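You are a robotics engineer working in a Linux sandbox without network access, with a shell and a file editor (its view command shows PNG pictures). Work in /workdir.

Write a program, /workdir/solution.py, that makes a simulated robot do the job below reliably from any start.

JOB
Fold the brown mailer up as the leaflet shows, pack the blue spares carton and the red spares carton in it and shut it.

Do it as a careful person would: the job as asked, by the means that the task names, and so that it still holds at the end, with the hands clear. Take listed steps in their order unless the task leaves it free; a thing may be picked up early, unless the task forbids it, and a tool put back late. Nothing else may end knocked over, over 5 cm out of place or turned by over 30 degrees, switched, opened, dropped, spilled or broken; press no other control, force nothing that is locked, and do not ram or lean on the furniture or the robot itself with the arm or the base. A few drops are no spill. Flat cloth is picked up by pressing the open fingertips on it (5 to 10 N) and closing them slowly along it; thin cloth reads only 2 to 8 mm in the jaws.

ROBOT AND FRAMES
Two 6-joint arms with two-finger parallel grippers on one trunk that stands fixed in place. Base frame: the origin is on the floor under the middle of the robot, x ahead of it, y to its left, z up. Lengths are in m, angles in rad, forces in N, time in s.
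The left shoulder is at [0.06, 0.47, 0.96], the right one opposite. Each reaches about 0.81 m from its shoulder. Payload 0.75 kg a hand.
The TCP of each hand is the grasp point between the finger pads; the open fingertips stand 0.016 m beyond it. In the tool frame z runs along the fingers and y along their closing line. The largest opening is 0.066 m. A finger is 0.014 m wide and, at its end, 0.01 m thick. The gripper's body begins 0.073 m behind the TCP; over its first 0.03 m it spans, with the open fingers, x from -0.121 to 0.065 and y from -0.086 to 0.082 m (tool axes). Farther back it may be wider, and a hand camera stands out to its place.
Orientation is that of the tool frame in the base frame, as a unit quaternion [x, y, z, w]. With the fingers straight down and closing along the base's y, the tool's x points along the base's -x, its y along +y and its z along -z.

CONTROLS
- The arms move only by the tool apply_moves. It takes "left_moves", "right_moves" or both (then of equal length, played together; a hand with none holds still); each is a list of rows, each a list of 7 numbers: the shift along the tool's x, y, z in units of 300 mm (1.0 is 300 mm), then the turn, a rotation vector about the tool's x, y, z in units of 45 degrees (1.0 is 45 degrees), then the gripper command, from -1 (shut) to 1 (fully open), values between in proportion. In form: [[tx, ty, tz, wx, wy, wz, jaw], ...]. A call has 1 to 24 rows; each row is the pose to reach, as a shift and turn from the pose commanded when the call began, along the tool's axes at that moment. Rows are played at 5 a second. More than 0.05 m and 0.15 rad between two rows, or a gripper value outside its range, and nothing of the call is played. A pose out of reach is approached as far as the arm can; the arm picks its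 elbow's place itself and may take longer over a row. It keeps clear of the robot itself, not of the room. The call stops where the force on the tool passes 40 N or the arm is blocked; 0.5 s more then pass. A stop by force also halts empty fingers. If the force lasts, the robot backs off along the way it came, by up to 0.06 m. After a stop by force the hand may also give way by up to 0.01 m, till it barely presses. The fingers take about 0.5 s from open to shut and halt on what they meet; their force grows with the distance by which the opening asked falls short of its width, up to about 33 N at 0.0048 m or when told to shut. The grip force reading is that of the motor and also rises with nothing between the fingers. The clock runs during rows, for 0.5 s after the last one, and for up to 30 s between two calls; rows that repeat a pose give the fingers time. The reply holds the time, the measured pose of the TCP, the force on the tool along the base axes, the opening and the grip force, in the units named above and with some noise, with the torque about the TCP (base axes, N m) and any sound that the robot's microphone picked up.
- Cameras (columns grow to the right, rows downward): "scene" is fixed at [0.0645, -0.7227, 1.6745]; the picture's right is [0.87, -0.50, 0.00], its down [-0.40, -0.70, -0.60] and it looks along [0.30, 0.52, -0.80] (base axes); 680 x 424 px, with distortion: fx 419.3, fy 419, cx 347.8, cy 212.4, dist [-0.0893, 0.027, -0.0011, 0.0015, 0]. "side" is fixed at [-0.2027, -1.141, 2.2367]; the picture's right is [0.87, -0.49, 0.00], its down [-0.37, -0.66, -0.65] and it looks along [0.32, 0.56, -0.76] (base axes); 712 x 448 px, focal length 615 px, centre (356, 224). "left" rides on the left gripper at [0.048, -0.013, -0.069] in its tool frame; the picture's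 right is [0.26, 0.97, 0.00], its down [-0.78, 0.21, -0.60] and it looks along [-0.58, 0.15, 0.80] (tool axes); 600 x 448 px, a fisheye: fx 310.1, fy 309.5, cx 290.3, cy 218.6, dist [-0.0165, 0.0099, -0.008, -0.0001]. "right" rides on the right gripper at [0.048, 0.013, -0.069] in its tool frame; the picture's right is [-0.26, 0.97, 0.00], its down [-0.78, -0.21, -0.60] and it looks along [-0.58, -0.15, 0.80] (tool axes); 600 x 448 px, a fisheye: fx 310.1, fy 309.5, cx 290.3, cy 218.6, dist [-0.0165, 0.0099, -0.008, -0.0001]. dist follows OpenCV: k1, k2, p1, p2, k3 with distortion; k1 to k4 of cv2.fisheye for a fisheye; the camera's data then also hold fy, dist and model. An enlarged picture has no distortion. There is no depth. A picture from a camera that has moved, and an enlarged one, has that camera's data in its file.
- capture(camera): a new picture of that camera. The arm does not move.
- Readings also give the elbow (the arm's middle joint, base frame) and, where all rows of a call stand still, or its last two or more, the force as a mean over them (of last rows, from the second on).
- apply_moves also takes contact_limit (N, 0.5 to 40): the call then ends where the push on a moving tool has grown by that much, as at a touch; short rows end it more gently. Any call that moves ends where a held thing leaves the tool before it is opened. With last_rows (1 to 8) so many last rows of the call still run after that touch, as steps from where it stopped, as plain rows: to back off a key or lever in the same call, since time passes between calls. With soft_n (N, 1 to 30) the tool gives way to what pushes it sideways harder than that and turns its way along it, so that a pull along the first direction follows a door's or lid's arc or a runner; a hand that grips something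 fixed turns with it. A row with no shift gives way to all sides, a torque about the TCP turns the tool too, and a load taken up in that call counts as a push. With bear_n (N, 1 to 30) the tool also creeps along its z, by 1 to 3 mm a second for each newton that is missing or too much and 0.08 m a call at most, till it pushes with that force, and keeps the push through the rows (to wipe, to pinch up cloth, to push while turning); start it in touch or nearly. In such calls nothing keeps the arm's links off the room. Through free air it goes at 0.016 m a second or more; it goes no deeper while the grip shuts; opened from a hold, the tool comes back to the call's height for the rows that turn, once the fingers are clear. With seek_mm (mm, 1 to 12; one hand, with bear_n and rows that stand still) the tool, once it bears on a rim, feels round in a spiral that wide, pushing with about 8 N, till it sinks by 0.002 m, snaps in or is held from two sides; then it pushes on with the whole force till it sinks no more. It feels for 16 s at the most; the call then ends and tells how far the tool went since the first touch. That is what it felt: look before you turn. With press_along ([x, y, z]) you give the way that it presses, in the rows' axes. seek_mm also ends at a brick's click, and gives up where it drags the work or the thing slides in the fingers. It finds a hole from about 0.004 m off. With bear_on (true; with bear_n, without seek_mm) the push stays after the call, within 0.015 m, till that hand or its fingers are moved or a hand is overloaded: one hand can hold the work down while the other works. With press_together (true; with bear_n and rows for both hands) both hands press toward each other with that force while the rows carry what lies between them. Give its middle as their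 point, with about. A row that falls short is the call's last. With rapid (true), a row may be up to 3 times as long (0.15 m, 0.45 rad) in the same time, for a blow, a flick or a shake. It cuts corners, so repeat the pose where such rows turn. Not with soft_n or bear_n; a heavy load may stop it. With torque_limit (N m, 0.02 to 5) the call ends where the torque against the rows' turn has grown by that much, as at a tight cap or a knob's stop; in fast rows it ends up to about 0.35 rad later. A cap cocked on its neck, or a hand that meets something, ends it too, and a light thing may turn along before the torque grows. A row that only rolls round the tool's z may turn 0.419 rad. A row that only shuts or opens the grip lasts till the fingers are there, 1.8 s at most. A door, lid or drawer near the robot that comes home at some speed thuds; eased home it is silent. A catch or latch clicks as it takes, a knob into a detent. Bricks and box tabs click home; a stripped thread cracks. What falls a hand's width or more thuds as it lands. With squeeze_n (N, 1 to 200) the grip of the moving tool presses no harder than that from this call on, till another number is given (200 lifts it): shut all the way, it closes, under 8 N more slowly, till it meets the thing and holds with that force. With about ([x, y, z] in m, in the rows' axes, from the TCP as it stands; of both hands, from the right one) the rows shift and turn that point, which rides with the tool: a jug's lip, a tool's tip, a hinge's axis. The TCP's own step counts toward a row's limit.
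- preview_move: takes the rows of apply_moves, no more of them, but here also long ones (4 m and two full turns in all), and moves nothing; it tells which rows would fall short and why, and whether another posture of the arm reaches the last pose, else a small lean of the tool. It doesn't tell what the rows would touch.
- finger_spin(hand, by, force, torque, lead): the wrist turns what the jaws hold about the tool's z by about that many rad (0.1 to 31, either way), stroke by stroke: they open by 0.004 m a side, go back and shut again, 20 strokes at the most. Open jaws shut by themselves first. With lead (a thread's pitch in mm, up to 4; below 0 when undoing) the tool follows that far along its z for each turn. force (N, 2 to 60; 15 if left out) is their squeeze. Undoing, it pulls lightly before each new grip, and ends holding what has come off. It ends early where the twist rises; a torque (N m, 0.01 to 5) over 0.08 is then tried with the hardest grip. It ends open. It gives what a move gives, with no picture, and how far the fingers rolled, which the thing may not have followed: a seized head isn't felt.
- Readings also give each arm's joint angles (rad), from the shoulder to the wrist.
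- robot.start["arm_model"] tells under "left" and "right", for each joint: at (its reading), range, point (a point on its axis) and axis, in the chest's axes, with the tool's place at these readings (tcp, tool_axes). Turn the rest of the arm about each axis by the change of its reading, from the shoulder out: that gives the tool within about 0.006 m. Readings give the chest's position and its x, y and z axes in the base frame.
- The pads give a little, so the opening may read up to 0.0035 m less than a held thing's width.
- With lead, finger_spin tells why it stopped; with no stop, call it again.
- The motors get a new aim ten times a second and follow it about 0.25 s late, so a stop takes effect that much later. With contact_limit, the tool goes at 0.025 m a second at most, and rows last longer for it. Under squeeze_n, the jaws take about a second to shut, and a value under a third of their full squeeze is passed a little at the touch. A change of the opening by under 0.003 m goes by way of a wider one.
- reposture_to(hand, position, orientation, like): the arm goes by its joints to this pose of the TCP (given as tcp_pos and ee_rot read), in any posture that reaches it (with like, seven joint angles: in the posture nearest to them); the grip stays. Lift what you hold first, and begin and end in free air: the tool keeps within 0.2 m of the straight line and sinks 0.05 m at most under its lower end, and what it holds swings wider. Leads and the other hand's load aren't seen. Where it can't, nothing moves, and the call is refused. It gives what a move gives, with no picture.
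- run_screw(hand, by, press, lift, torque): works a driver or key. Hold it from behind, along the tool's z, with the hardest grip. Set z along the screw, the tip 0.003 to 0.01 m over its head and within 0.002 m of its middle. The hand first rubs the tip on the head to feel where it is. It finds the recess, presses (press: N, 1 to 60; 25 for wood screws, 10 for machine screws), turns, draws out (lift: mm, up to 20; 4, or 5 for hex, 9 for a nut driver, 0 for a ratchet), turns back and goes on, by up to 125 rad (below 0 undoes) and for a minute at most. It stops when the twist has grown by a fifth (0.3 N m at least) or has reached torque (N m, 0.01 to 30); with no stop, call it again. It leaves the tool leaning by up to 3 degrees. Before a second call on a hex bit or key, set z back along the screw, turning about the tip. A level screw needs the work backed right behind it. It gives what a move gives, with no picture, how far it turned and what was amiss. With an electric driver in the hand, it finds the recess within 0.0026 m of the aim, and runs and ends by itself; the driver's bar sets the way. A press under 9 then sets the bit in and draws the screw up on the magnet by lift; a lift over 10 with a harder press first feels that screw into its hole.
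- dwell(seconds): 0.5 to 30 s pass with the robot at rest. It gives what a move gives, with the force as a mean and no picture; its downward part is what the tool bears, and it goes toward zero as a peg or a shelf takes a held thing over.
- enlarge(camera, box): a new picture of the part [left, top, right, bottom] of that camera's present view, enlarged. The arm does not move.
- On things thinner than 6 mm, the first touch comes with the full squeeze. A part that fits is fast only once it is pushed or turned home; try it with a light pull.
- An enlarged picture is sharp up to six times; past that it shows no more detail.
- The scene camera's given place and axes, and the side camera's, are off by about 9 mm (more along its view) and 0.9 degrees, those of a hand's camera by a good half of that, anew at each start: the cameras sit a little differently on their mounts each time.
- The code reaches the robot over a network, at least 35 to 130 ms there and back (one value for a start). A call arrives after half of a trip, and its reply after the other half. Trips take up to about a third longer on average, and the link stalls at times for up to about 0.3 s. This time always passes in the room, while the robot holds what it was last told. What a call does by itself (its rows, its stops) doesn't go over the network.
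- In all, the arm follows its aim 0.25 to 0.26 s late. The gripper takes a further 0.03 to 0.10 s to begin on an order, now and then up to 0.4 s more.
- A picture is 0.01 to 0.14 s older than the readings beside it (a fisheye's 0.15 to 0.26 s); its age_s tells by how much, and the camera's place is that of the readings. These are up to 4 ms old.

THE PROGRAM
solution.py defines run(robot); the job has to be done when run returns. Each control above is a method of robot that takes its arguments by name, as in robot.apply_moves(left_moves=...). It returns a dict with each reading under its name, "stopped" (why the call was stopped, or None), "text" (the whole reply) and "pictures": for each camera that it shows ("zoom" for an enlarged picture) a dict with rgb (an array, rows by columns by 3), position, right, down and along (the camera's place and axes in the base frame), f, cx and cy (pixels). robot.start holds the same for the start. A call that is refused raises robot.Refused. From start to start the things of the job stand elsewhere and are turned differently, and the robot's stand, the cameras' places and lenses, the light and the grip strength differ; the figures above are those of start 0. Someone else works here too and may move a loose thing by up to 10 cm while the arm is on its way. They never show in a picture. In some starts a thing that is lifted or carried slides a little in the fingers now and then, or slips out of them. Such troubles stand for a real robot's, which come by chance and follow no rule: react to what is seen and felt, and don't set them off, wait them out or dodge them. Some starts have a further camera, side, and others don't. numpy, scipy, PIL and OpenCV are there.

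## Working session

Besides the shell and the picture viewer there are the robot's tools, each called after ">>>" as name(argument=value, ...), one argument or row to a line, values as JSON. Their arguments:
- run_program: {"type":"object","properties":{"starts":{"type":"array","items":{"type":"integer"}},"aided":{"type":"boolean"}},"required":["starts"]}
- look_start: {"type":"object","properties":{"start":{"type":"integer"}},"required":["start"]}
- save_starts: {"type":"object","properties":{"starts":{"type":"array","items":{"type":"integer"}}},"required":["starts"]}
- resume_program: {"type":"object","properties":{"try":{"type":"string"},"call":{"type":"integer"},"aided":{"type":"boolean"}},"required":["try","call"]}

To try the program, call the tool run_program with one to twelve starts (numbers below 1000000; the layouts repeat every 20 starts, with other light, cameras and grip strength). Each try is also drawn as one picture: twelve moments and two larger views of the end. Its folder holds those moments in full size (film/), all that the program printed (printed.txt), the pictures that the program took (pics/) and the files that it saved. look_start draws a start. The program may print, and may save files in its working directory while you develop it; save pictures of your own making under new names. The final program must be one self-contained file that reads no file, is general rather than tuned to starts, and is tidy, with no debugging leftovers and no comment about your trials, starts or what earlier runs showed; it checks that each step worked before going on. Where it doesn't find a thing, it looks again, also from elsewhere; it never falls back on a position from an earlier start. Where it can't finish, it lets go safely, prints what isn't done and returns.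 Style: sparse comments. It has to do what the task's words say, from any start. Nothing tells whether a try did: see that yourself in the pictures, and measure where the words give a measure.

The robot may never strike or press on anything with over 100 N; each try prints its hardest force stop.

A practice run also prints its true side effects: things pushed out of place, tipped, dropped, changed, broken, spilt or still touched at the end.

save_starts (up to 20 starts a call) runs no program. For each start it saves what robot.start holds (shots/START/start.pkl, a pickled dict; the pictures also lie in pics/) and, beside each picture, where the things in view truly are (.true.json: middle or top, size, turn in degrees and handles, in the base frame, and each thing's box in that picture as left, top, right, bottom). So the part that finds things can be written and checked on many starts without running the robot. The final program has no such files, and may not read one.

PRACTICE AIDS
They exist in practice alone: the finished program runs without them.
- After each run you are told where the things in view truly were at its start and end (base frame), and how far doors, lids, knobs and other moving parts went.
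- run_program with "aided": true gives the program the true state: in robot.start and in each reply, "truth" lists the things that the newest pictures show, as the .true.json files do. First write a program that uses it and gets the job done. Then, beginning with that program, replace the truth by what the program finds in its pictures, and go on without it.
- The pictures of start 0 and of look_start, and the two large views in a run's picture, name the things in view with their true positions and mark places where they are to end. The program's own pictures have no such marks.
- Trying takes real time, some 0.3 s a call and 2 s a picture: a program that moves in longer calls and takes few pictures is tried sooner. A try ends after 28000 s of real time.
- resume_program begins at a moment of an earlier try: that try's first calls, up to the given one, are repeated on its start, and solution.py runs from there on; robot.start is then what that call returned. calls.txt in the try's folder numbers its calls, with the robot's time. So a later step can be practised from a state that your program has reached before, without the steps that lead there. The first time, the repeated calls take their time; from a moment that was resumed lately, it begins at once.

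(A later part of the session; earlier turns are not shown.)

```bash
cd /workdir; cat src/f_fold.py
```

```text
# ---------------------------------------------------------------- folding

U, V, Z = np.eye(3)
TAPER = 15


def links(hinge, out, lengths, angles, up=Z):
    """The end of a row of panels that lie along `out` when flat, and the last one's angle."""
    total = np.cumsum(angles)
    return hinge + np.dot(lengths, np.outer(cosd(total), out) + np.outer(sind(total), up)), total[-1]


def lid_links(angles, reach=209.5):
    lengths = np.diff(np.minimum([0, 58.1, 157.9, 209.5], reach))
    return links(np.array([51.5, 0, 1.5]), U, lengths, np.where(lengths > 0, angles, 0))


def side_links(side, angles, u=0.0, reach=120.7):
    lengths = np.diff(np.minimum([0, 57.8, 64.7, 120.7], reach))
    return links(np.array([u, side * 93.3, 1.5]), side * V, lengths, np.where(lengths > 0, angles, 0))


def lid_axes(slope):
    """For the lid at this angle to the table: its crease's place, its way up, its outward normal, and its turn."""
    R = turn(-V * np.radians(slope - 90))
    return np.array([51, 0, 59.6]), R @ Z, R @ U, R


class Folder(Bench):
    """The strokes that fold the mailer."""

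    def __init__(self, robot):
        super().__init__(robot)
        self.way_out = {side: [] for side in SIDES}

    def move(self, ways, carrying=False):
        return super().move(ways, carrying, None if self.place is None else PATTERN.skin(self.poses))

    def angle(self, *names):
        return np.array([self.angles.get(name, 0.0) for name in names]).squeeze()

    def home(self, side):
        """From here a hand sees the whole mailer and can turn above it."""
        yaw, shoulder = wrap(self.place[2]), self.arm[side].shoulder
        frame = flat_pose(*self.place[:2], np.clip(yaw, -0.35, 0.35), self.table)
        spot = carry(frame, [-0.02, side * np.interp(abs(yaw), [0.4, 0.75], [0.2, 0.23]), 0.175])
        spot[0] = max(spot[0], 0.3)
        away = (spot - shoulder)[:2]
        spot[:2] = shoulder[:2] + unit(away) * min(np.linalg.norm(away), 0.56)
        return Waypoint(pose(frame[:3, :3] @ stance(-90 * side), spot), OPEN, None)

    def way_in(self, side, *way):
        """These waypoints, the first reached by the joints; they are kept to leave by."""
        self.way_out[side] = [point._replace(jaw=None, push=(0, 0, 0), step=25) for point in way[::-1]]
        return [way[0]._replace(step=None), *way[1:]]

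    def leave(self, side):
        way, self.way_out[side] = self.way_out[side], []
        return [Waypoint(), *way, self.home(side), Waypoint(), Waypoint()]

    def go_home(self, *sides):
        self.move({side: self.leave(side) for side in sides})
        for side in sides:
            if self.arm[side].astray:
                self.jump(side, self.home(side).tip)

    def pad_stance(self, side, path, things, width=0):
        """The handiest tool axes for pressing along a path, clear of the things given for each of its points; or None.

        The tool leans only along its x, so that the pads bear and not the fingers' smooth backs.
        """
        arm = self.arm[side]
        heading = np.degrees(np.arctan2(*max((path - arm.shoulder)[:, 1::-1], key=np.linalg.norm)))
        choices = [(abs(lean) / 12 + abs(facing - heading * np.clip(lean / 30, 0, 1)) / 60, facing, lean)
                   for facing in heading + np.arange(-150, 151, 15) for lean in range(-20, 51, 10)]
        stops = [(0, 120), (0, 60), *((k, 0) for k in range(len(path))), (-1, 60), (-1, 120)]
        for _, facing, lean in sorted(choices):
            R = turn([0, 0, np.radians(facing)]) @ stance(0, lean)
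            tips = [backed(on_top(path[k], R), mm) for k, mm in stops]
            if (all(arm.has_room(tip) and hand_gap(tip, width * (mm > 0), things[k]) > 12 for tip, (k, mm) in zip(tips, stops))
                    and arm.reaches(*tips)):
                return R
        return None

    def press_along(self, paths, stances, force):
        """Sets the pads down at the start of each hand's path, slides them along it and lifts them off.

        A hand that goes farther than the other, or toward its shoulder, slips sooner and so presses harder.
        """
        tips = {side: [on_top(point, stances[side]) for point in path] for side, path in paths.items()}
        longest, down = max(np.linalg.norm(path[-1] - path[0]) for path in paths.values()) + 1e-6, {}
        for side, path in paths.items():
            share, outward = (path[-1] - path[0]) / longest, unit((path.mean(0) - self.arm[side].shoulder) * [1, 1, 0])
            down[side] = -force * (0.5 + 0.5 * np.linalg.norm(share) - 0.4 * share @ outward) * Z
        self.move({side: [Waypoint(raised(way[0], 10), SHUT, 20), Waypoint(way[0], step=4)] + [Waypoint(push=down[side])] * 2
                   for side, way in tips.items()})
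        self.move({side: [Waypoint(B, push=max(-0.35 * down[side][2], 2) * unit((B - A)[:3, 3] + 1e-9) + down[side])
                          for A, B in zip(way, way[1:])] + [Waypoint(push=down[side])] for side, way in tips.items()})
        self.trace(RIGHT if RIGHT in paths else LEFT, 'slid', True)
        self.way_out |= {side: [Waypoint(backed(way[-1], 120))] for side, way in tips.items()}
        self.move({side: [self.rise(side, 0), self.rise(side, 12, step=4), Waypoint(backed(way[-1], 60))] for side, way in tips.items()})

    def press(self, side, u, v, R, force, jaw=SHUT):
        """The way to press the fingertips on flat card."""
        z = 4 + np.abs(R[2, :2]) @ [7, 9]
        way = self.way_in(side, self.at(u - 110 * R[0, 2], v - 110 * R[1, 2] + 30 * side * np.cos(self.place[2]), 130, R, jaw), self.at(u, v, z + 12, R, step=25))
        return way + [self.at(u, v, z, R, step=4), self.at(u, v, z, R, push=(0, 0, -force))]

    def hold_middle(self, side):
        return self.press(side, -5, -5, stance(43, 18, 17), 20)

    def hold_rear(self, side):
        return self.press(side, 32, 0, stance(90, -8, -22), 22)

    def hold_side(self, side, force=15):
        return self.press(side, 0, side * 184, stance(90 * side, 0, -14 * side), force)

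    def touch(self, point, normal, R, push, width=0, step=30):
        """A fingertip's leading corner at a point of the card whose outward normal is given.

        With a width the jaws stand that far open, and its sign picks the finger along the tool's y.
        """
        x, y = np.tanh(6 * normal @ R)[:2]
        across = 4.5 * y - width / 2 - 4.5 * np.sign(width) if width else 9 * y
        return self.at(*(point + R @ [7 * x, across, 0]), R, abs(width) / 33 - 1, step, push)

    def behind(self, edge, angle, out, overlap, R, across=0.0, along=0.0, gap=0.0, width=0):
        """A fingertip `overlap` mm past a flap's edge, against its outside, with forces across and along it.

        While the flap is flatter than the finger's face, its edge lies on that face. A width above 0
        uses the outer finger's pad, one below 0 the inner finger's back.
        """
        face = max(angle, np.degrees(np.arctan2(-R[2, 2], -R[:, 2] @ out)) + TAPER * (width <= 0))
        way = lambda a: cosd(a) * out + sind(a) * Z
        point = edge + 1.5 * way(angle - 90) - overlap * way(face) + gap * out
        push = across * way(angle + 90) - along * way(angle)
        return self.touch(point, way(face - 90), R, push, width * np.sign(out @ R[:, 1]))

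    def bite(self, side, edge, angle, out, R, most, width=0):
        """Sets a finger down just outside a flap's edge, on the table if that is low; gives how far it reaches under it."""
        overlap = min(edge[2] - 1.5 - 10 * abs(R[:, 2] @ out) - 7 * abs(R[2, 0]), most)
        start = self.behind(edge, angle, out, overlap, R, gap=7, width=width)
        above = [start._replace(tip=raised(start.tip, z)) for z in (max(110 - edge[2], 50), overlap + 11)]
        down = [start._replace(push=(0, 0, -2.0))] * (2 if overlap < 5 else 0)
        self.move({side: self.way_in(side, above[0]) + [above[1], start._replace(step=4)] + down})
        return overlap

    def stroke(self, side, way, back):
        """Plays a stroke whose first waypoint makes the touch, then eases back and keeps the way out."""
        down = self.arm[side].push
        touch = way[0]._replace(push=way[0].push + down)
        self.move({side: [way[0]._replace(step=3, push=down), touch, touch]})
        self.trace(side, 'touch')
        self.move({side: [*way, way[-1]]})
        self.trace(side, 'stroke', True)
        self.move({side: back})
        self.way_out[side] = [self.rise(side, max(50, 130 - self.where(side)[2]))]

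    def lift_lid(self):
        """Lifts the tuck's edge, so that the back wall keeps an angle."""
        rest = self.angle('back', 'lid', 'tuck')
        edge = lambda more: lid_links(rest + [more, np.interp(more, [0, 12, 30], [0, 13, 20]), min(more / 3, 5)])
        lean = lambda angle: stance(-90, np.interp(angle, [40, 85], [1.5, -15]), np.interp(angle, [40, 85], [0, -12]))
        overlap = self.bite(LEFT, edge(0)[0] + 40 * V, edge(0)[1], U, lean(edge(0)[1]), 15)

        def point(more, force, gap=0):
            spot, angle = edge(more)
            along = np.interp(angle, [25, 75], [4 if overlap < 5 else 2.5, 1])
            return self.behind(spot + 40 * V, angle, U, overlap, lean(angle), 1.2 * force * min(more / 10, 1), force * along, gap)

        mores = np.r_[0, 0.5, 2:12:2, 12:58 - rest[0]:3]
        low = max(0.6 * (rest[0] + mores[-1]) - 12 - rest[0], 4)
        self.stroke(LEFT, [point(more, 1) for more in mores],
                    [point(more, 0.4) for more in np.arange(mores[-2], low, -6)] + [point(low, 0, 22)._replace(step=8)])

    def fold_back(self, most, wait=0):
        """Pushes the back wall over past upright, sliding down the lid to the wall itself."""
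        rest = self.angle('back', 'lid', 'tuck')

        def point(angle, force, gap=0.0):
            overlap = np.interp(angle, [65, 85, 125], [32, 45, 161])
            R = stance(0, -np.interp(angle, [20, 50, 115, 160], [0, 20, 20, 0]), -np.interp(angle, [20, 50], [12, 8]))
            angles = np.r_[angle, rest[1:] + force * np.interp(overlap, [32, 150], [10, 0]) * np.array([1, 0.2])]
            across = force * np.interp(angle, [125, 155], [140, 360]) / (209.5 - overlap)
            if angle < 66:
                return self.behind(*lid_links(angles), U, overlap, R, across, force * np.interp(angle, [20, 50], [1.5, 0.4]), gap)
            return self.behind(*lid_links(angles, 209.5 - overlap), U, 0, R, across)

        first = point(rest[0], 0, 14)
        self.move({LEFT: self.way_in(LEFT, first._replace(tip=raised(first.tip, 80))) + [first]})
        self.move({LEFT: [point(rest[0], 0)] + [point(a, 1) for a in np.r_[rest[0] + 8:most:5, [most] * (2 + 5 * wait)]]})
        self.trace(LEFT, 'fold back', True)
        self.move({LEFT: [point(a, 0.5 * (a > 95)) for a in np.arange(most - 6, 62, -7)]})
        self.way_out[LEFT] = [self.rise(LEFT, 60)]

    def lift_front(self):
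        rest, R = float(self.angle('front')), stance(-90, -1.5, 0)
        edge = lambda angle: links(np.array([-51.5, -43, 1.5]), -U, [57.5], [angle])
        overlap = self.bite(RIGHT, *edge(rest), -U, R, 10)

        def point(angle, force, gap=0):
            along = np.interp(angle, [20, 65], [6, 2.5])
            return self.behind(*edge(angle), -U, overlap, R, 2.4 * force * min((angle - rest) / 15, 1), force * along, gap)

        self.stroke(RIGHT, [point(angle, 1) for angle in np.r_[rest, rest + 3:72:5]],
                    [point(angle, 0.4) for angle in (60, 50, 40)] + [point(30, 0, 10)])

    def fold_front(self, most, wait=0):
        """Pushes the lifted front wall over past upright with a pad."""
        rest = float(self.angle('front'))
        edge = lambda angle: links(np.array([-51.5, -66, 1.5]), -U, [57.5], [angle])
        lean = lambda angle: stance(-90, np.interp(angle, [60, 140], [4, 12]), 14)
        width = lambda angle: np.interp(angle, [30, 90], [66, 26])
        overlap = self.bite(RIGHT, *edge(rest), -U, lean(rest), 14, width(rest))

        def point(angle, force, gap=0):
            across = min((angle - rest) / 15, 1) * np.interp(angle, [125, 145], [175, 230]) / (57.5 - overlap * (angle > 90))
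            along = np.interp(angle, [25, 75], [4, 0])
            return self.behind(*edge(angle), -U, overlap, lean(angle), force * across, force * along, gap, width(angle))

        low = 0.6 * most - 14
        self.stroke(RIGHT, [point(angle, 1) for angle in np.r_[rest, rest + 3:most:5, most]] + [point(most, 1)] * (5 * wait),
                    [point(angle, 0.5 * (angle > low + 20)) for angle in np.arange(most - 6, low, -8)] + [point(low, 0, 10)])

    def lift_side(self, side):
        """Lifts a side wall's edge, so that a finger can get behind it."""
        rest, R = self.angle(('outer', side), ('top', side), ('inner', side)), stance(180, 0, 1.5 * side)
        edge = lambda more: side_links(side, rest + [more, np.interp(more, [0, 12, 30], [0, 10, 16]), np.interp(more, [0, 12, 30], [0, 9, 13])], -22)
        overlap = self.bite(side, *edge(0), side * V, R, 15)

        def point(more, force, gap=0):
            spot, angle = edge(more)
            along = np.interp(angle, [25, 75], [4 if overlap < 5 else 2.5, 1])
            return self.behind(spot, angle, side * V, overlap, R, force * min(more / 10, 1), force * along, gap)

        mores = np.r_[0, 1, 3:12:3, 12:48 - rest[0]:4]
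        self.stroke(side, [point(more, 1) for more in mores],
                    [point(more, 0.4) for more in mores[-3:4:-2]] + [point(mores[5], 0, 18)._replace(step=8)])

    def from_side(self, side, first):
        """Brings a nearly level finger in from beside the mailer."""
        shifted = lambda v, z: first._replace(tip=pose(p=self.base[:3, :3] @ [0, side * v, z]) @ first.tip)
        self.move({side: self.way_in(side, shifted(0.05, 0.1), shifted(0.04, 0.01)) + [first._replace(step=12)]})

    def fold_ear(self, wall, side, most, wait=0):
        """Pushes an ear round past square; the wall gives way a little, first forward and then back."""
        end = 1 if wall == 'back' else -1
        stands, rest = self.angle(wall, (wall + ' ear', side))

        def point(angle, force, gap=0.0):
            tilt = np.interp(angle, [0, 25, 45, 90, 130], [stands, min(stands + 8, 90), min(stands + 8, 90), 74, 68])
            reach = np.interp(angle, [70, 105, 140], [36, 18, 30])
            up, out = end * cosd(tilt) * U + sind(tilt) * Z, end * sind(tilt) * U - cosd(tilt) * Z
            way = lambda a: side * cosd(a) * V - sind(a) * out
            spot = np.array([end * 51.5, side * 90, 1.5]) + 26 * up + reach * way(angle) + (1.5 + gap) * way(angle - 90)
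            R = stance(-side * (86 + 4 * end), end * np.interp(angle, [80, 140], [0, 6]), -54 * side)
            return self.touch(spot, way(angle - 90), R, force * (1.5 * way(angle + 90) + 0.5 * (angle > 55) * unit(out + Z)))

        self.from_side(side, point(rest, 0, 12))
        way = [point(rest, 0)._replace(step=4)] + [point(a, 1) for a in np.r_[rest + 4:most:8, most]]
        for k in range(0, len(way), 12):
            self.move({side: way[k:k + 12]})
            self.trace(side, 'ear', True)
        self.move({side: [way[-1]] * (1 + 5 * wait)})
        self.move({side: [point(a, 0.5 * (a > 110)) for a in np.arange(most - 10, 80, -10)] + [point(85, 0, 20)]})
        self.way_out[side] = [Waypoint(pose(p=self.base[:3, :3] @ [0, side * 0.04, 0.1]) @ self.arm[side].aim)]

    def right_wall(self, wall, side):
        """Pushes a wall that leans out upright again."""
        end, R = 1 if wall == 'back' else -1, stance(-85 * side, 0, -58 * side)

        def point(angle, force, gap=0.0):
            way = lambda a: end * cosd(a) * U + sind(a) * Z
            spot = np.array([end * 51.5, side * 82, 1.5]) + 34 * way(angle) + (4 + gap) * way(angle - 90)
            return self.touch(spot, way(angle - 90), R, force * way(angle + 90))

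        stands = float(self.angle(wall))
        self.from_side(side, point(stands, 0, 12))
        self.move({side: [point(a, 1.0)._replace(step=4) for a in (stands, 96, 96, 96)]})
        self.trace(side, 'right', True)
        self.move({side: [point(80, 0)._replace(step=3), point(75, 0, 8)]})

    def hold_base(self, side, force=15):
        return self.press(side, -8, side * 31, stance(180, 8, -24 * side), force)

    def roll_side(self, side):
        """Pushes a lifted side wall up and its inner wall over, till the jaws straddle it."""
        rest, out, u = self.angle(('outer', side), ('top', side), ('inner', side)), side * V, -14
        lean = lambda outer: stance(180, np.interp(outer, [50, 90], [4, 10]), -side * np.interp(outer, [50, 90], [6, 17]))
        overlap = self.bite(side, *side_links(side, rest, u), out, lean(rest[0]), 24, -42)
        way = []
        for outer in np.r_[rest[0]:91:6, 91]:
            bent = min((outer - rest[0]) / 12, 1)
            edge, angle = side_links(side, [outer, *(rest[1:] + bent * np.array([14, 11]))], u)
            way.append(self.behind(edge, angle, out, np.interp(angle, [60, 90], [overlap, 24]), lean(outer), bent,
                                   np.interp(angle, [25, 75], [2.5, 0.3]), width=-42))
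        self.move({side: [way[0]._replace(step=3)] + way[1:]})
        self.trace(side, 'outer up', True)
        way = [self.behind(*side_links(side, [91, top, np.interp(top, [15, 90], [11, 15])], u, 64.7 + 33), out, 0, lean(90), 2.2, width=-42)
               for top in np.r_[rest[1] + 24:70:10, 70]]
        self.move({side: way + [way[-1]]})
        self.trace(side, 'over', True)

    def pinch_side(self, side):
        """Goes down astride the side wall and strokes its tab home; False if no click was heard."""
        def grip(z, lean, width, force=3):
            return self.at(-14, side * (95 - max(width, 10) / 2), z - sind(lean) * width / 2, stance(180, 10, -lean * side),
                           width / 33 - 1, 3, -force * Z)

        clicks = self.clicks
        self.move({side: [grip(*stage) for stage in ((58, 16, 42), (48, 12, 42), (38, 8, 39), (28, 4, 34), (23, 0, 28), (22, 0, 20))]})
        self.trace(side, 'astride', True)
        for width in (10.5, 9.5, 8.8, 8):
            self.move({side: [grip(26, 0, 14)] * 4 + [grip(26, 0, width)] * 2 + [grip(13, 0, width, 4 + 4 * (10.5 - width))] * 5})
            self.trace(side, 'pinch', True)
            if self.clicks > clicks:
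                break
        self.move({side: [grip(16, 0, 30, 0)] * 3 + [self.rise(side, 70, step=15)]})
        self.way_out[side] = [self.rise(side, 50)]
        return self.clicks > clicks

    def hold_front(self, side, facing=None, force=8):
        """The way to pinch the front wall and press it on the table."""
        front = min(float(self.angle('front')), 89)
        R, jaw = stance(facing or 90 * side, 90 - front, -8 * side), 0.1
        grip = lambda reach, *more, **rest: self.at(*links(np.array([-51.5, side * 12, 1.5]), -U, [reach], [front])[0], R, *more, **rest)
        way = self.way_in(side, grip(150, jaw), grip(80), grip(32, step=15))
        self.way_out[side] = [grip(32, jaw)] * 3 + self.way_out[side]
        return way + [grip(32)] + [grip(32, SHUT)] * 4 + [grip(32, push=-force * Z)]

    @property
    def slope(self):
        """The lid's angle to the table; any push from behind brings it a little past upright."""
        return max(self.angle('back', 'lid').sum(), 98)

    def astride_wing(self, side, slope, width, depth, push=(0, 0, 0), jaw=None):
        """Jaws from the side round the lid and its folded wing, the rear one on the lid."""
        hinge, up, out, R = lid_axes(slope)
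        spot = hinge + side * (82 - depth) * V + 62 * up + (1.5 - width / 2) * out
        return self.at(*spot, R @ stance(90 * side, 0, -60 * side), width / 33 - 1 if jaw is None else jaw, 8, push)

    def fold_wing(self, side):
        """Pushes a wing round with the front finger, then pinches it flat on the lid."""
        slope, rest = self.slope, float(self.angle(('wing', side)))
        hinge, up, out, R = lid_axes(slope)
        R = R @ stance(90 * side, 0, -60 * side)
        way = lambda a: side * cosd(a) * V - sind(a) * out

        def point(angle, force, gap=0.0):
            reach, height = np.interp(angle, [70, 110], [37, 27]), np.interp(angle, [40, 110], [54, 62])
            spot = hinge + side * 82 * V + height * up + reach * way(angle) + (1.5 + gap) * way(angle - 90)
            return self.touch(spot, way(angle - 90), R, force * way(angle + 90), -50 * np.sign(out @ R[:, 1]))

        self.from_side(side, point(rest, 0, 26))
        self.move({side: [point(rest, 0)._replace(step=5)] + [point(a, 1.5) for a in np.r_[rest + 4:118:8, 118]]})
        self.trace(side, 'wing', True)
        self.move({side: [self.astride_wing(side, slope, width, depth) for width, depth in
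                          ((36, 16), (30, 20), (24, 24), (17, 27), (10, 28), (4, 28), (0, 28), (0, 28), (0, 28))]})
        self.trace(side, 'wing flat', True)
        self.angles.update(back=90.5, lid=slope - 90.5)
        self.way_out[side] = []

    def pinches_wing(self, side):
        """Whether the jaws are shut on two layers of card."""
        return 0.0035 < self.arm[side].width < 0.009 and self.where(side)[2] > 70

    def free_wing(self, side):
        """The way to draw the fingers off the pinched wing."""
        slope, tip = self.slope, self.arm[side].tip
        out = lid_axes(slope)[2]
        stages = ((10, 0), (20, 2), (30, 8), (42, 18), (48, 32), (48, 58)) if slope < 120 else ((9, 0), (9, 0), (12, 14), (12, 30), (6, 58))
        way = [Waypoint(pose(p=self.base[:3, :3] @ (side * back * V - (width - 5) / 2 * out) / 1000) @ tip, width / 33 - 1, 8)
               for width, back in stages]
        self.way_out[side] = [way[-1]._replace(tip=pose(p=self.base[:3, :3] @ [0, side * 0.04, 0.015]) @ way[-1].tip, step=25)]
        return way

    def clamp(self, side, slope, push=(0, 0, 0)):
        return self.astride_wing(side, slope, 4, 28, push - 5 * Z, SHUT)

    def tilt_lid(self, side, slope):
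        """Leans the lid by its pinched wing."""
        self.move({side: [self.clamp(side, a) for a in np.linspace(self.slope, slope, 10)]})
        self.angles.update(back=90.5, lid=slope - 90.5)

    def tuck_in(self, side, most):
        """Pushes the tuck round and lowers it behind the front wall, the other hand leading the lid by its wing."""
        start, rest = self.slope, float(self.angle('tuck'))
        way = lambda a: cosd(a) * U + sind(a) * Z

        def point(slope, angle, force, gap=0.0):
            hinge, up, _, _ = lid_axes(slope)
            heading = slope + angle
            spot = hinge + 99.8 * up - 28 * side * V + np.interp(angle, [30, 110], [37, 26]) * way(heading) + (1.5 + gap) * way(heading - 90)
            R = stance(90 * side, np.interp(heading, [170, 270], [0, 20]), -17 * side)
            return self.touch(spot, way(heading - 90), R, force * way(heading + 90), -60 * np.sign(R[0, 1]))

        def lead(stages):
            points = [point(*stage) for stage in stages]
            self.move({side: points, -side: [self.clamp(-side, slope, -force * way(slope + angle + 90)) for slope, angle, force in stages]})

        first = point(start, rest, 0, 15)
        self.move({side: self.way_in(side, first._replace(tip=raised(first.tip, 40))) + [first._replace(step=12)]})
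        lead([(start, rest, 0)] + [(start, a, np.interp(a, [rest, rest + 15, most], [0, 3, 4.5])) for a in np.r_[rest + 5:most:8, most]])
        self.trace(side, 'tuck', True)
        self.trace(-side, 'holder')
        lead([(slope, most, 4.5) for slope in np.linspace(start, 156, 12)] + [(156, most, 4.5)])
        self.trace(side, 'in', True)
        self.trace(-side, 'holder')
        lead([(156, most - 6, 2), (156, most - 14, 0), (156, most - 30, 0)])
        self.angles.update(back=90.5, lid=156 - 90.5, tuck=103)
        self.way_out[side] = [self.rise(side, 70)]

    def on_lid(self, side, slope, force):
        hinge, up, out, _ = lid_axes(slope)
        return self.touch(hinge + 80 * up + 1.5 * out + 10 * side * V, out, stance(90 * side, 0, -14 * side), -force * Z, step=6)

    def shut_lid(self, side):
        """Keeps the lid down while the other hand lets go of its wing, then presses it home; gives the height reached."""
        start = self.slope
        first = self.on_lid(side, start, 0)
        self.move({side: self.way_in(side, first._replace(tip=raised(first.tip, 70))) + [first]})
        if self.arm[-side].jaw == SHUT:
            self.move({-side: self.free_wing(-side)})
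            self.go_home(-side)
        self.trace(side, 'free', True)
        self.move({side: [self.on_lid(side, slope, 3) for slope in np.arange(start + 2, 181, 3)] + [self.on_lid(side, 181, 7)] * 15})
        self.trace(side, 'down', True)
        self.way_out[side] = [self.rise(side, 12, step=3), self.rise(side, 90)]
        return self.where(side)[2]
```

```bash
cd /workdir; cat src/e_job.py; cat src/g_pack.py
```

```text
# ---------------------------------------------------------------- finding the mailer, and the arms' own errors

MIDDLE = 55
TABLE_GUESS = 0.74


class Bench(Hands):
    """Knows where the mailer is and keeps the arms calibrated against it."""

    def __init__(self, robot):
        super().__init__(robot)
        self.table = TABLE_GUESS
        self.place = None
        self.angles = {}
        self.locked = set()
        self.sights = []
        self.views = []
        self.places = []

    @property
    def base(self):
        return flat_pose(*self.place, self.table)

    @property
    def poses(self):
        return PATTERN.fold(self.base, self.angles)

    def at(self, u, v, z, R, jaw=None, step=30, push=(0, 0, 0)):
        """A waypoint given on the mailer."""
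        return Waypoint(self.base @ pose(R, np.array([u, v, z]) / 1000), jaw, step, self.base[:3, :3] @ push)

    def where(self, side):
        """The fingertips' (u, v, z)."""
        return (inverse(self.base) @ self.arm[side].tip)[:3, 3] * 1000

    def rise(self, side, mm, jaw=None, step=30):
        """A waypoint straight above the hand's present aim."""
        return Waypoint(raised(self.arm[side].aim, mm), jaw, step)

    def capture(self, camera):
        return Sight(self.call('capture', camera=camera)['pictures'][camera])

    def see(self, side):
        arm = self.arm[side]
        sight = self.capture(arm.name)
        sight.pose = arm.corrected(sight.given, arm.joints) @ nudge(arm.mount)
        return sight

    def observe(self, *sides, unsure={}):
        """Brings the mailer's place and angles up to date; False if the pictures do not show it well."""
        self.sights = [self.see(side) for side in sides]
        shape, self.share = Shape(self.place, self.table, self.angles, self.locked).follow(self.sights, unsure)
        if self.share > 0.5:
            self.place, self.angles = shape.place, shape.angles
        return self.share > 0.5

    def stand_by(self, side, middle, height, facing=0, ahead=0, left=0, out=0.16):
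        """A reachable pose on the hand's own side of a place on the table, its camera turned that way."""
        arm = self.arm[side]
        spot = np.array([np.clip(middle[0] - 0.08, 0.26, 0.36), middle[1] + side * out])
        away = spot - arm.shoulder[:2]
        spot = arm.shoulder[:2] + unit(away) * np.clip(np.linalg.norm(away), 0.3, 0.53)
        heading = np.degrees(np.arctan2(*(middle - spot)[::-1]))
        R = turn([0, 0, np.radians(heading)]) @ stance(facing, ahead, left * side)
        return pose(R, [*spot, self.table + height])

    def find_blank(self):
        sights = [Sight(picture) for picture in self.robot.start['pictures'].values()]
        for side in SIDES:
            self.jump(side, self.stand_by(side, np.array([0.42, 0.05]), 0.27, out=0.2))
        for y in (0.05, 0.25, -0.15, None):
            for sight in sorted(sights, key=lambda s: s.lens.get('model') == 'fisheye'):
                place = seek_blank(sight, self.table, np.radians(np.arange(0, 360, 6)))
                if camera_over_blank(sight, place, self.table):
                    self.place = place
                    return
            if y is not None:
                self.move({s: [Waypoint(self.stand_by(s, np.array([0.42, y]), 0.27, out=0.2), OPEN)] for s in SIDES})
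                sights = [self.see(side) for side in SIDES] + [self.capture('scene')]
        raise Failed('the flat mailer was not found')

    def note_view(self, side):
        """Takes a picture of the flat blank for the calibration."""
        arm, sight = self.arm[side], self.see(side)
        for yaws in (self.place[2] + np.radians([-8, -4, 0, 4, 8]), np.radians(np.arange(0, 360, 6))):
            place = seek_blank(sight, self.table, yaws)
            found = camera_over_blank(sight, place, self.table)
            if found:
                cover = np.linalg.inv(found[1]) * 4 + np.diag([0.0005] * 3 + [0.002] * 3) ** 2
                self.views.append(dict(side=side, joints=arm.joints, given=sight.given, seen=found[0],
                                       weight=np.linalg.inv(np.linalg.cholesky(cover)), epoch=len(self.places) - 1))
                return

    def adjust(self):
        """Fits joint offsets, camera mounts, the table's height and the blank's places to all views."""
        def unpack(x):
            for side, part in zip(SIDES, (x[:12], x[12:24])):
                self.arm[side].offsets, self.arm[side].mount = part[:6], part[6:]
            self.table = TABLE_GUESS + x[24]
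            self.places = list(x[25:].reshape(-1, 3))

        def errors():
            for view in self.views:
                arm = self.arm[view['side']]
                camera = arm.corrected(view['given'], view['joints']) @ nudge(arm.mount)
                yield view['weight'] @ between(flat_pose(*self.places[view['epoch']], self.table) @ view['seen'], camera)

        def misfit(x):
            unpack(x)
            robust = [e / (1 + e @ e / 50) ** 0.4 for e in errors()]
            return np.concatenate(robust + [(x - prior) / spread])

        spread = np.r_[([0.015, 0.015, 0.02, 0.04, 0.04, 0.04] + [0.004] * 3 + [0.007] * 3) * 2, 0.003,
                       [0.3] * (3 * len(self.places))]
        prior = np.r_[np.zeros(25), np.ravel(self.places)]
        start = np.r_[np.ravel([[self.arm[s].offsets, self.arm[s].mount] for s in SIDES]),
                      self.table - TABLE_GUESS, np.ravel(self.places)]
        unpack(least_squares(misfit, start, x_scale=np.minimum(spread, 0.03), max_nfev=25).x)
        self.place = self.places[-1].copy()
        for arm in self.arm.values():
            arm.aim = arm.forward(arm.q + arm.offsets) @ TO_TIP
        return [np.linalg.norm(e) for e in errors()]

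    def survey(self, looks):
        """Looks at the flat blank with both hands from several poses; False if the views disagree."""
        self.places.append(self.place.copy())
        first = len(self.views)
        middle = carry(self.base, [MIDDLE / 1000, 0, 0])[:2]
        for look in looks:
            self.move({side: [Waypoint(self.stand_by(side, middle, *look), OPEN), Waypoint()] for side in SIDES})
            for side in SIDES:
                self.note_view(side)
        errors = self.adjust()
        good = [view for view, e in zip(self.views, errors) if e < 10]
        counts = [sum(view['side'] == side and view['epoch'] == len(self.places) - 1 for view in good) for side in SIDES]
        self.views = good if min(counts) >= 0.7 * len(looks) else self.views[:first]
        return len(self.views) > first

    def calibrate(self):
        looks = [(0.24, 0, -10, 0), (0.16, 45, 0, -15), (0.10, 20, 20, 20), (0.17, -40, 5, 25),
                 (0.11, -25, -22, -5), (0.08, -45, 15, -25), (0.12, 40, -15, 15)]
        for _ in range(3):
            if self.survey(looks):
                return
            sight = self.capture('scene')
            place = seek_blank(sight, self.table, np.radians(np.arange(0, 360, 6)))
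            if camera_over_blank(sight, place, self.table):
                self.place = place
        raise Failed('the hand cameras could not be calibrated on the flat mailer')


# ---------------------------------------------------------------- the cartons

GRASP_LEAN = 15
SURE = 0.45
SWING_SPOT = np.array([0.41, -0.15])


def holding(spot, z, heading):
    """The pose of fingertips that hold a carton with its middle over this spot."""
    R = turn([0, 0, heading]) @ stance(180, GRASP_LEAN)
    return pose(R, [*(spot + 0.0065 * R[:2, 2]), z])


class Packer(Folder):
    """Finds, slides, picks and stows the cartons."""

    def __init__(self, robot):
        super().__init__(robot)
        self.cartons = {}
        self.packed = {}

    def inside(self, place):
        u, v, _ = carry(inverse(self.base), [*place[:2], self.table]) * 1000
        return bool(self.locked) and abs(u) < 53 and abs(v) < 90

    def note_carton(self, colour, sights):
        """Notes where a carton lies: on the table by its place, in the mailer by its (u, v, yaw)."""
        share, place = max((seek_carton(sight, colour, self.table, self.poses) for sight in sights), key=lambda fit: fit[0])
        if share > SURE and self.inside(place):
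            self.cartons.pop(colour, None)
            self.packed[colour] = np.r_[carry(inverse(self.base), [*place[:2], 0])[:2], place[2] - self.place[2]]
        elif share > SURE:
            self.packed.pop(colour, None)
            self.cartons[colour] = place
        return share > SURE

    def find_carton(self, colour):
        """Looks for a carton with one camera after another, and from several places."""
        if self.note_carton(colour, [self.see(RIGHT)]):
            return
        for side, middle in ((RIGHT, (0.55, -0.1)), (LEFT, (0.55, 0.12)), (RIGHT, self.place[:2]), (LEFT, self.place[:2]),
                             (RIGHT, (0.62, -0.2)), (RIGHT, (0.3, -0.15)), (LEFT, (0.4, 0.3))):
            spot = Waypoint(self.stand_by(side, np.array(middle), 0.25, out=0.1), OPEN, None)
            self.move({side: self.way_in(side, spot) + [Waypoint()] * 2})
            found = self.note_carton(colour, [self.see(side)]) or self.note_carton(colour, [self.capture('scene')])
            self.go_home(side)
            if found:
                return
        raise Failed('the %s carton was not found' % colour)

    def obstacles(self, colour):
        others = [carton_points(other, place, self.table) for other, place in self.cartons.items() if other != colour]
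        return np.vstack([PATTERN.skin(self.poses), *others])

    def hover(self, side, colour, aim, jaw):
        """Goes over the carton and looks; False if it is no longer there. `aim` gives the fingers' pose on it."""
        self.move({side: self.way_in(side, Waypoint(backed(aim(), 120), OPEN)) + [Waypoint(backed(aim(), 60))] * 3})
        for _ in range(2):
            before = self.cartons[colour]
            if not self.note_carton(colour, [self.see(side)]) or colour not in self.cartons:
                break
            shift = apart(before, self.cartons[colour]) * [1, 1, 0]
            if np.linalg.norm(shift) > 0.035 or abs(np.sin(self.cartons[colour][2] - before[2])) > 0.3:
                self.go_home(side)
                return False
            self.move({side: [Waypoint(backed(aim(), 45), jaw)] * 3})
            if np.linalg.norm(shift) < 0.012:
                return True
        self.go_home(side)
        self.find_carton(colour)
        return False

    def free_spots(self, start):
        """Places on the table for a carton, the nearest first; toward the table's edge only those seen to be bare."""
        spots = np.mgrid[0.28:0.645:0.012, -0.2:0.31:0.012].reshape(2, -1).T
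        ring = np.pad(spots, ((0, 0), (0, 1)), constant_values=self.table)[:, None] + 0.045 * np.array(
            [[cosd(a), sind(a), 0] for a in range(0, 360, 30)])
        bare = np.max([sight.at(sight.bare, sight.pixels(ring), 0) for sight in self.sights] + [np.zeros(ring.shape[:2])], 0)
        spots = spots[(spots[:, 1] >= min(start[1], -0.11)) | (bare.min(1) > 0.5)]
        return spots[np.argsort(np.linalg.norm(spots - start, axis=1))]

    def from_right(self, spots):
        return np.linalg.norm(spots - self.arm[RIGHT].shoulder[:2], axis=-1)

    def top_of(self, place):
        return np.r_[place[:2], self.table + 0.018]

    def plan_slide(self, colour, wanted):
        """The hand, its stance and the nearest wanted spot to which it can slide the carton; or None."""
        start, things = self.cartons[colour][:2], self.obstacles(colour)
        low = cKDTree(things[things[:, 2] < self.table + 0.025, :2])
        spots = self.free_spots(start)
        spots = spots[wanted(spots) & (low.query(spots)[0] > 0.045)]
        spots = spots[low.query(np.linspace(start, spots, 40))[0].min(0, initial=1) > min(0.042, low.query(start)[0] - 0.002)]
        for side in sorted(SIDES, key=lambda side: np.linalg.norm(start - self.arm[side].shoulder[:2])):
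            around = [np.vstack([things[things[:, 2] > self.table + 0.01], carry(self.arm[-side].aim, HULL * 1.15)])] * 4
            stance_to = lambda spot: self.pad_stance(side, np.linspace(self.top_of(start), self.top_of(spot), 4), around, 66)
            if stance_to(start) is not None:
                for spot in spots[np.linalg.norm(spots - self.arm[side].shoulder[:2], axis=1) < 0.72][:60:2]:
                    R = stance_to(spot)
                    if R is not None:
                        return side, R, spot
        return None

    def slide(self, colour, wanted):
        """Tries to slide a carton to one of the wanted spots; False if there is no way."""
        plan = self.plan_slide(colour, wanted)
        if plan:
            self.slide_to(colour, *plan)
        return bool(plan)

    def slide_to(self, colour, side, R, spot):
        if not self.hover(side, colour, lambda: on_top(self.top_of(self.cartons[colour]), R), SHUT):
            return
        start = self.cartons[colour][:2]
        path = np.linspace(self.top_of(start), self.top_of(spot), int(np.linalg.norm(spot - start) / 0.012) + 2)
        self.press_along({side: path}, {side: R}, 5.5)
        self.cartons[colour] = np.r_[spot, self.cartons[colour][2]]
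        self.move({side: [Waypoint(jaw=OPEN)] * 4})
        seen = self.note_carton(colour, [self.see(side)])
        self.go_home(side)
        if not seen:
            self.find_carton(colour)

    def grasping(self, colour, heading):
        """Fingers across the carton's short side, leaning along it toward this heading."""
        return holding(self.cartons[colour][:2], self.table + 0.005, heading)

    def over(self, u, v, z, less=0.0):
        return holding(carry(self.base, [u / 1000, v / 1000, 0])[:2], self.table + z / 1000, self.place[2] - less)

    def route(self, grasp, v):
        """The poses that carry a carton from its grasp to over its place in the mailer, turning it the way the wrist can."""
        arm, entry = self.arm[RIGHT], self.over(-30, -165, 84, 0.35)
        bearing = lambda way: np.arctan2(way[1], way[0])
        start = bearing(grasp[:2, 2]) + bearing(SWING_SPOT - arm.shoulder[:2]) - bearing(grasp[:3, 3] - arm.shoulder)
        q, change = arm.posture(grasp), wrap(bearing(entry[:2, 2]) - start)
        if q is not None and abs(q[5] - change) > np.pi:
            change -= 2 * np.pi * np.sign(change)
        swing = [holding(SWING_SPOT, self.table + 0.035, heading) for heading in np.linspace(start, start + change, 12)]
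        return [raised(grasp, 30), *swing, entry, self.over(-10, v, 84), self.over(-7, v, 24)]

    def plan_pick(self, colour, v):
        """A heading with which the right hand can pick the carton as it lies, and carry it; or None."""
        things, yaw = self.obstacles(colour), self.cartons[colour][2]
        headings = yaw + np.radians([0, 180, 8, -8, 188, 172])
        for heading in sorted(headings, key=lambda h: 20 * abs(np.sin(h - yaw)) - np.cos(h - self.place[2])):
            grasp = self.grasping(colour, heading)
            route = self.route(grasp, v)
            way = [A @ nudge(between(A, B) * share) for A, B in zip(route, route[1:-2]) for share in (0.3, 0.6, 1)]
            if (all(hand_gap(tip, 45, things) > 8 for tip in way)
                    and all(hand_gap(backed(grasp, mm), 62, things) > 6 for mm in (0, 60, 120))
                    and self.arm[RIGHT].reaches(backed(grasp, 120), grasp, *route)):
                return heading
        return None

    def stow(self, colour, heading, v):
        """Picks the carton and sets it down in the mailer; if it slips, it is sought where it has landed."""
        arm, width = self.arm[RIGHT], CARTONS[colour][1]
        aim = lambda: self.grasping(colour, heading)
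        holds = lambda: arm.width > 0.012
        if not self.hover(RIGHT, colour, aim, (width + 21) / 33 - 1):
            return
        self.move({RIGHT: [Waypoint(raised(aim(), 18), step=12), Waypoint(aim(), step=5), Waypoint()] + [Waypoint(jaw=SHUT)] * 5})
        self.trace(RIGHT, 'grasp', True)
        route = self.route(aim(), v)
        ways = ([Waypoint(route[0], step=8)], [Waypoint(tip, step=16) for tip in route[1:]], [Waypoint(self.over(-7, v, 10), step=4), Waypoint()])
        placed = all(holds() and self.move({RIGHT: way}, carrying=True) for way in ways) and holds()
        self.trace(RIGHT, 'carry', True)
        self.move({RIGHT: [Waypoint(jaw=min((max(width, arm.width * 1000) + 12) / 33 - 1, OPEN))] * 4})
        self.move({RIGHT: [self.rise(RIGHT, 15, step=5), self.rise(RIGHT, max(95 - self.where(RIGHT)[2], 15), step=15)] + [Waypoint(jaw=OPEN)] * 3})
        seen = self.note_carton(colour, [self.see(RIGHT)])
        for u, aside in ((-35, -25), (-20, 30)):
            if placed and not seen:
                self.move({RIGHT: [Waypoint(self.over(u, v + aside, 105))] * 3})
                seen = self.note_carton(colour, [self.see(RIGHT)])
        self.way_out[RIGHT] = [Waypoint(pose(p=self.base[:3, :3] @ [-0.01, 0, 0.05]) @ arm.aim)]
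        self.go_home(RIGHT)
        if not seen:
            self.find_carton(colour)
        if placed and colour in self.packed:
            self.packed[colour][1] = v / 1000
```

```bash
cd /workdir; cat dev/ll.sh; grep -n '== ' runs/066_start217/log.txt; awk '/== pack/,0' runs/066_start217/log.txt | cut -c1-230 | head -90
```

```text
#!/bin/bash
# usage: ll.sh run [width] [from-regex]
d=$(ls -d /workdir/runs/$1* | head -1); echo $d; if [ -n "$3" ]; then sed -n "/$3/,\$p" $d/log.txt; else cat $d/log.txt; fi | grep -v CHECKPOINT | cut -c1-${2:-200}; tail -4 $d/printed.txt
1:== get_ready
6:== start_back
45:== raise_front
62:== raise_back
68:== turn_in_ears
97:== square_ends
109:== lock_right
128:== lock_left
149:== pack
177:== turn_in_wing
186:== shut
== pack
   c083 blue True  [593.0, -96.0, 286.0] true None
   c084 red True  [670.0, -173.0, 33.0] true None
 > shift [350.0, 70.0, 785.4]
## o085 319 OK 0.75 at [352, 68, 44] moved [2, -2, -1]  B=87 Lid=7
 > slide_to blue -1 f20/l20 [508.0, -128.0]
   c086 blue True  [596.0, -94.0, 286.0] true None
   w087 slid r [-15.8, -252.1, 22.7] e [1.5, -0.1, 2.3] w 0.0 g 23.2 
   c088 blue True  [509.0, -126.0, 286.0] true None
## o089 332 OK 0.74 at [352, 68, 44] moved [0, 0, 0]  B=88 Lid=6
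 > stow blue 8.14 32
   c090 blue True  [507.0, -126.0, 285.0] true None
   w091 grasp r [-21.8, -244.6, 6.2] e [0.9, 1.3, 1.2] w 38.3 g 32.8 
   w092 carry r [-7.7, 28.9, 8.5] e [-2.3, -3.1, -1.5] w 38.3 g 32.8 
   c093 blue True in [-11.0, 29.0, 182.0] true None
## o094 352 OK 0.73 at [352, 68, 44] moved [0, 0, 0]  B=88 Lid=7
 > slide_to red -1 f25/l29 [532.0, -176.0]
   c095 red True  [673.0, -172.0, 34.0] true None
   w096 slid r [-31.6, -302.1, 24.1] e [1.9, 0.5, 2.6] w 0.1 g 24.0 
   c097 red True  [551.0, -168.0, 33.0] true None
## o098 365 OK 0.73 at [352, 68, 44] moved [0, 0, 0]  B=88 Lid=7
 > stow red 0.72 -32.0
   c099 red True  [549.0, -169.0, 34.0] true None
   w100 grasp r [-20.6, -306.6, 5.9] e [0.1, 1.0, 0.9] w 34.3 g 33.1 
   w101 carry r [-4.3, -32.5, 10.4] e [1.0, -0.5, 0.4] w 34.4 g 33.0 
   c102 red True in [-7.0, -32.0, -2.0] true None
## o103 385 OK 0.73 at [352, 68, 44] moved [0, 0, 0]  B=87 Lid=7
CHECKPOINT turn_in_wing call 385 t 825.7
== turn_in_wing
 > shift [375.0, 60.0, 139.6]
## o104 394 OK 0.75 at [371, 58, 9] moved [-4, -2, 1]  B=86 Lid=9
## o105 398 OK 0.82 at [371, 58, 9] moved [0, -1, 0]  B=85 Lid=10
 > fold_wing 1
   w106 wing l [45.3, 73.3, 124.6] e [1.6, -0.8, 9.5] w 49.8 g 0.1 
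   w107 wing flat l [43.1, 54.5, 128.0] e [-0.8, 0.5, 6.8] w 5.2 g 32.3 
## o108 410 OK 0.73 at [373, 57, 8] moved [2, -1, -1]  B=89 Lid=10 lW=101
CHECKPOINT shut call 410 t 890.8
== shut
## o109 415 OK 0.71 at [373, 57, 8] moved [0, 1, 0]  B=89 Lid=9 lW=101
   detour left [320.8, 252.2, 914.7]
   detour left [315.3, 61.5, 891.1]
## o110 419 OK 0.69 at [371, 58, 7] moved [-2, 1, -1]  B=86 Lid=15 lW=99
 > fold_wing -1
   w111 wing r [45.3, -77.8, 114.6] e [4.2, -3.6, -0.1] w 49.6 g 0.5 
   w112 wing flat r [44.0, -60.3, 117.5] e [3.1, -6.3, -3.3] w 6.3 g 6.4 
   detour left [315.3, 61.5, 891.1]
   detour left [326.2, 254.0, 914.7]
## o113 430 OK 0.81 at [369, 62, 5] moved [-2, 4, -2]  B=92 Lid=34 lW=102 rW=172
 > tuck_in 1 118
   w114 tuck l [19.4, -30.5, 153.2] e [10.3, 1.4, 25.7] w 60.0 g 0.2 
    holder r [2.5, -47.7, 105.4] e [-12.2, 6.3, -4.5] w 5.5 g 4.9 
   w115 in l [5.0, -24.4, 100.0] e [16.7, 3.3, 15.3] w 60.0 g 0.1 
    holder r [-22.7, -44.0, 78.5] e [-16.9, 10.0, -5.8] w 6.2 g 6.1 
## o116 441 OK 0.83 at [354, 73, 4] moved [-15, 11, -1]  B=91 Lid=70 T=13 lW=107 rW=172
## o117 445 OK 0.82 at [353, 79, 2] moved [-1, 6, -2]  B=92 Lid=41 T=13 lW=102 rW=172
 > tuck_in 1 118
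   w118 tuck l [12.1, -30.4, 135.1] e [10.8, 0.7, 17.7] w 60.2 g 0.1 
    holder r [-8.5, -47.9, 95.7] e [-16.5, 6.1, -8.6] w 6.5 g 7.7 
   w119 in l [4.7, -23.0, 99.4] e [16.4, 4.7, 14.7] w 60.2 g 0.0 
    holder r [-25.7, -45.9, 77.3] e [-19.9, 8.1, -7.0] w 6.1 g 6.4 
## o120 456 OK 0.66 at [340, 91, -1] moved [-14, 11, -3]  B=91 Lid=72 T=109 lW=104 rW=172
 > shut_lid 1
   w121 free l [-18.7, -1.6, 94.8] e [-2.1, -5.6, 8.9] w 0.1 g 22.7 
   w122 down l [-30.3, 2.1, 65.8] e [-0.4, -1.8, 4.5] w 0.1 g 22.4 
## o123 469 OK 0.52 at [287, 39, -24] moved [-52, -51, -23]  B=92 Lid=51 T=89 lW=104 rW=98
 > shut_lid 1
   w124 free l [-2.5, 0.9, 124.1] e [-0.1, -3.5, 12.9] w 0.0 g 25.7 
   w125 down l [-27.6, 5.8, 67.1] e [2.4, 1.9, 5.9] w 0.0 g 26.0 
## o126 480 OK 0.57 at [280, 46, -20] moved [-7, 7, 4]  B=90 Lid=53 T=96 lW=102 rW=99
 > shut_lid 1
   w127 free l [-3.0, 0.6, 122.4] e [0.1, -3.8, 12.2] w 0.1 g 25.8 
   w128 down l [-24.4, 1.7, 71.7] e [5.5, -2.2, 10.5] w 0.1 g 25.6 
## o129 491 BAD 0.47 at [280, 46, -20] moved [0, 0, 0]  B=90 Lid=90 T=90 lW=102 rW=101
## o130 495 OK 0.60 at [270, 51, -14] moved [-10, 5, 5]  B=89 Lid=90 T=79 lW=128 rW=123
 > shut_lid 1
   w131 free l [-28.2, -2.0, 77.7] e [-0.1, -5.9, 13.9] w 0.2 g 26.1 
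   w132 down l [-29.5, -1.7, 71.1] e [0.5, -5.6, 9.9] w 0.2 g 26.2 
## o133 505 OK 0.53 at [265, 55, -12] moved [-5, 4, 2]  B=90 Lid=81 T=87 lW=124 rW=102
FAILED the lid would not stay shut t 1134.7
   detour left [302.9, 245.7, 924.2]
   detour right [301.7, -137.2, 917.6]
```

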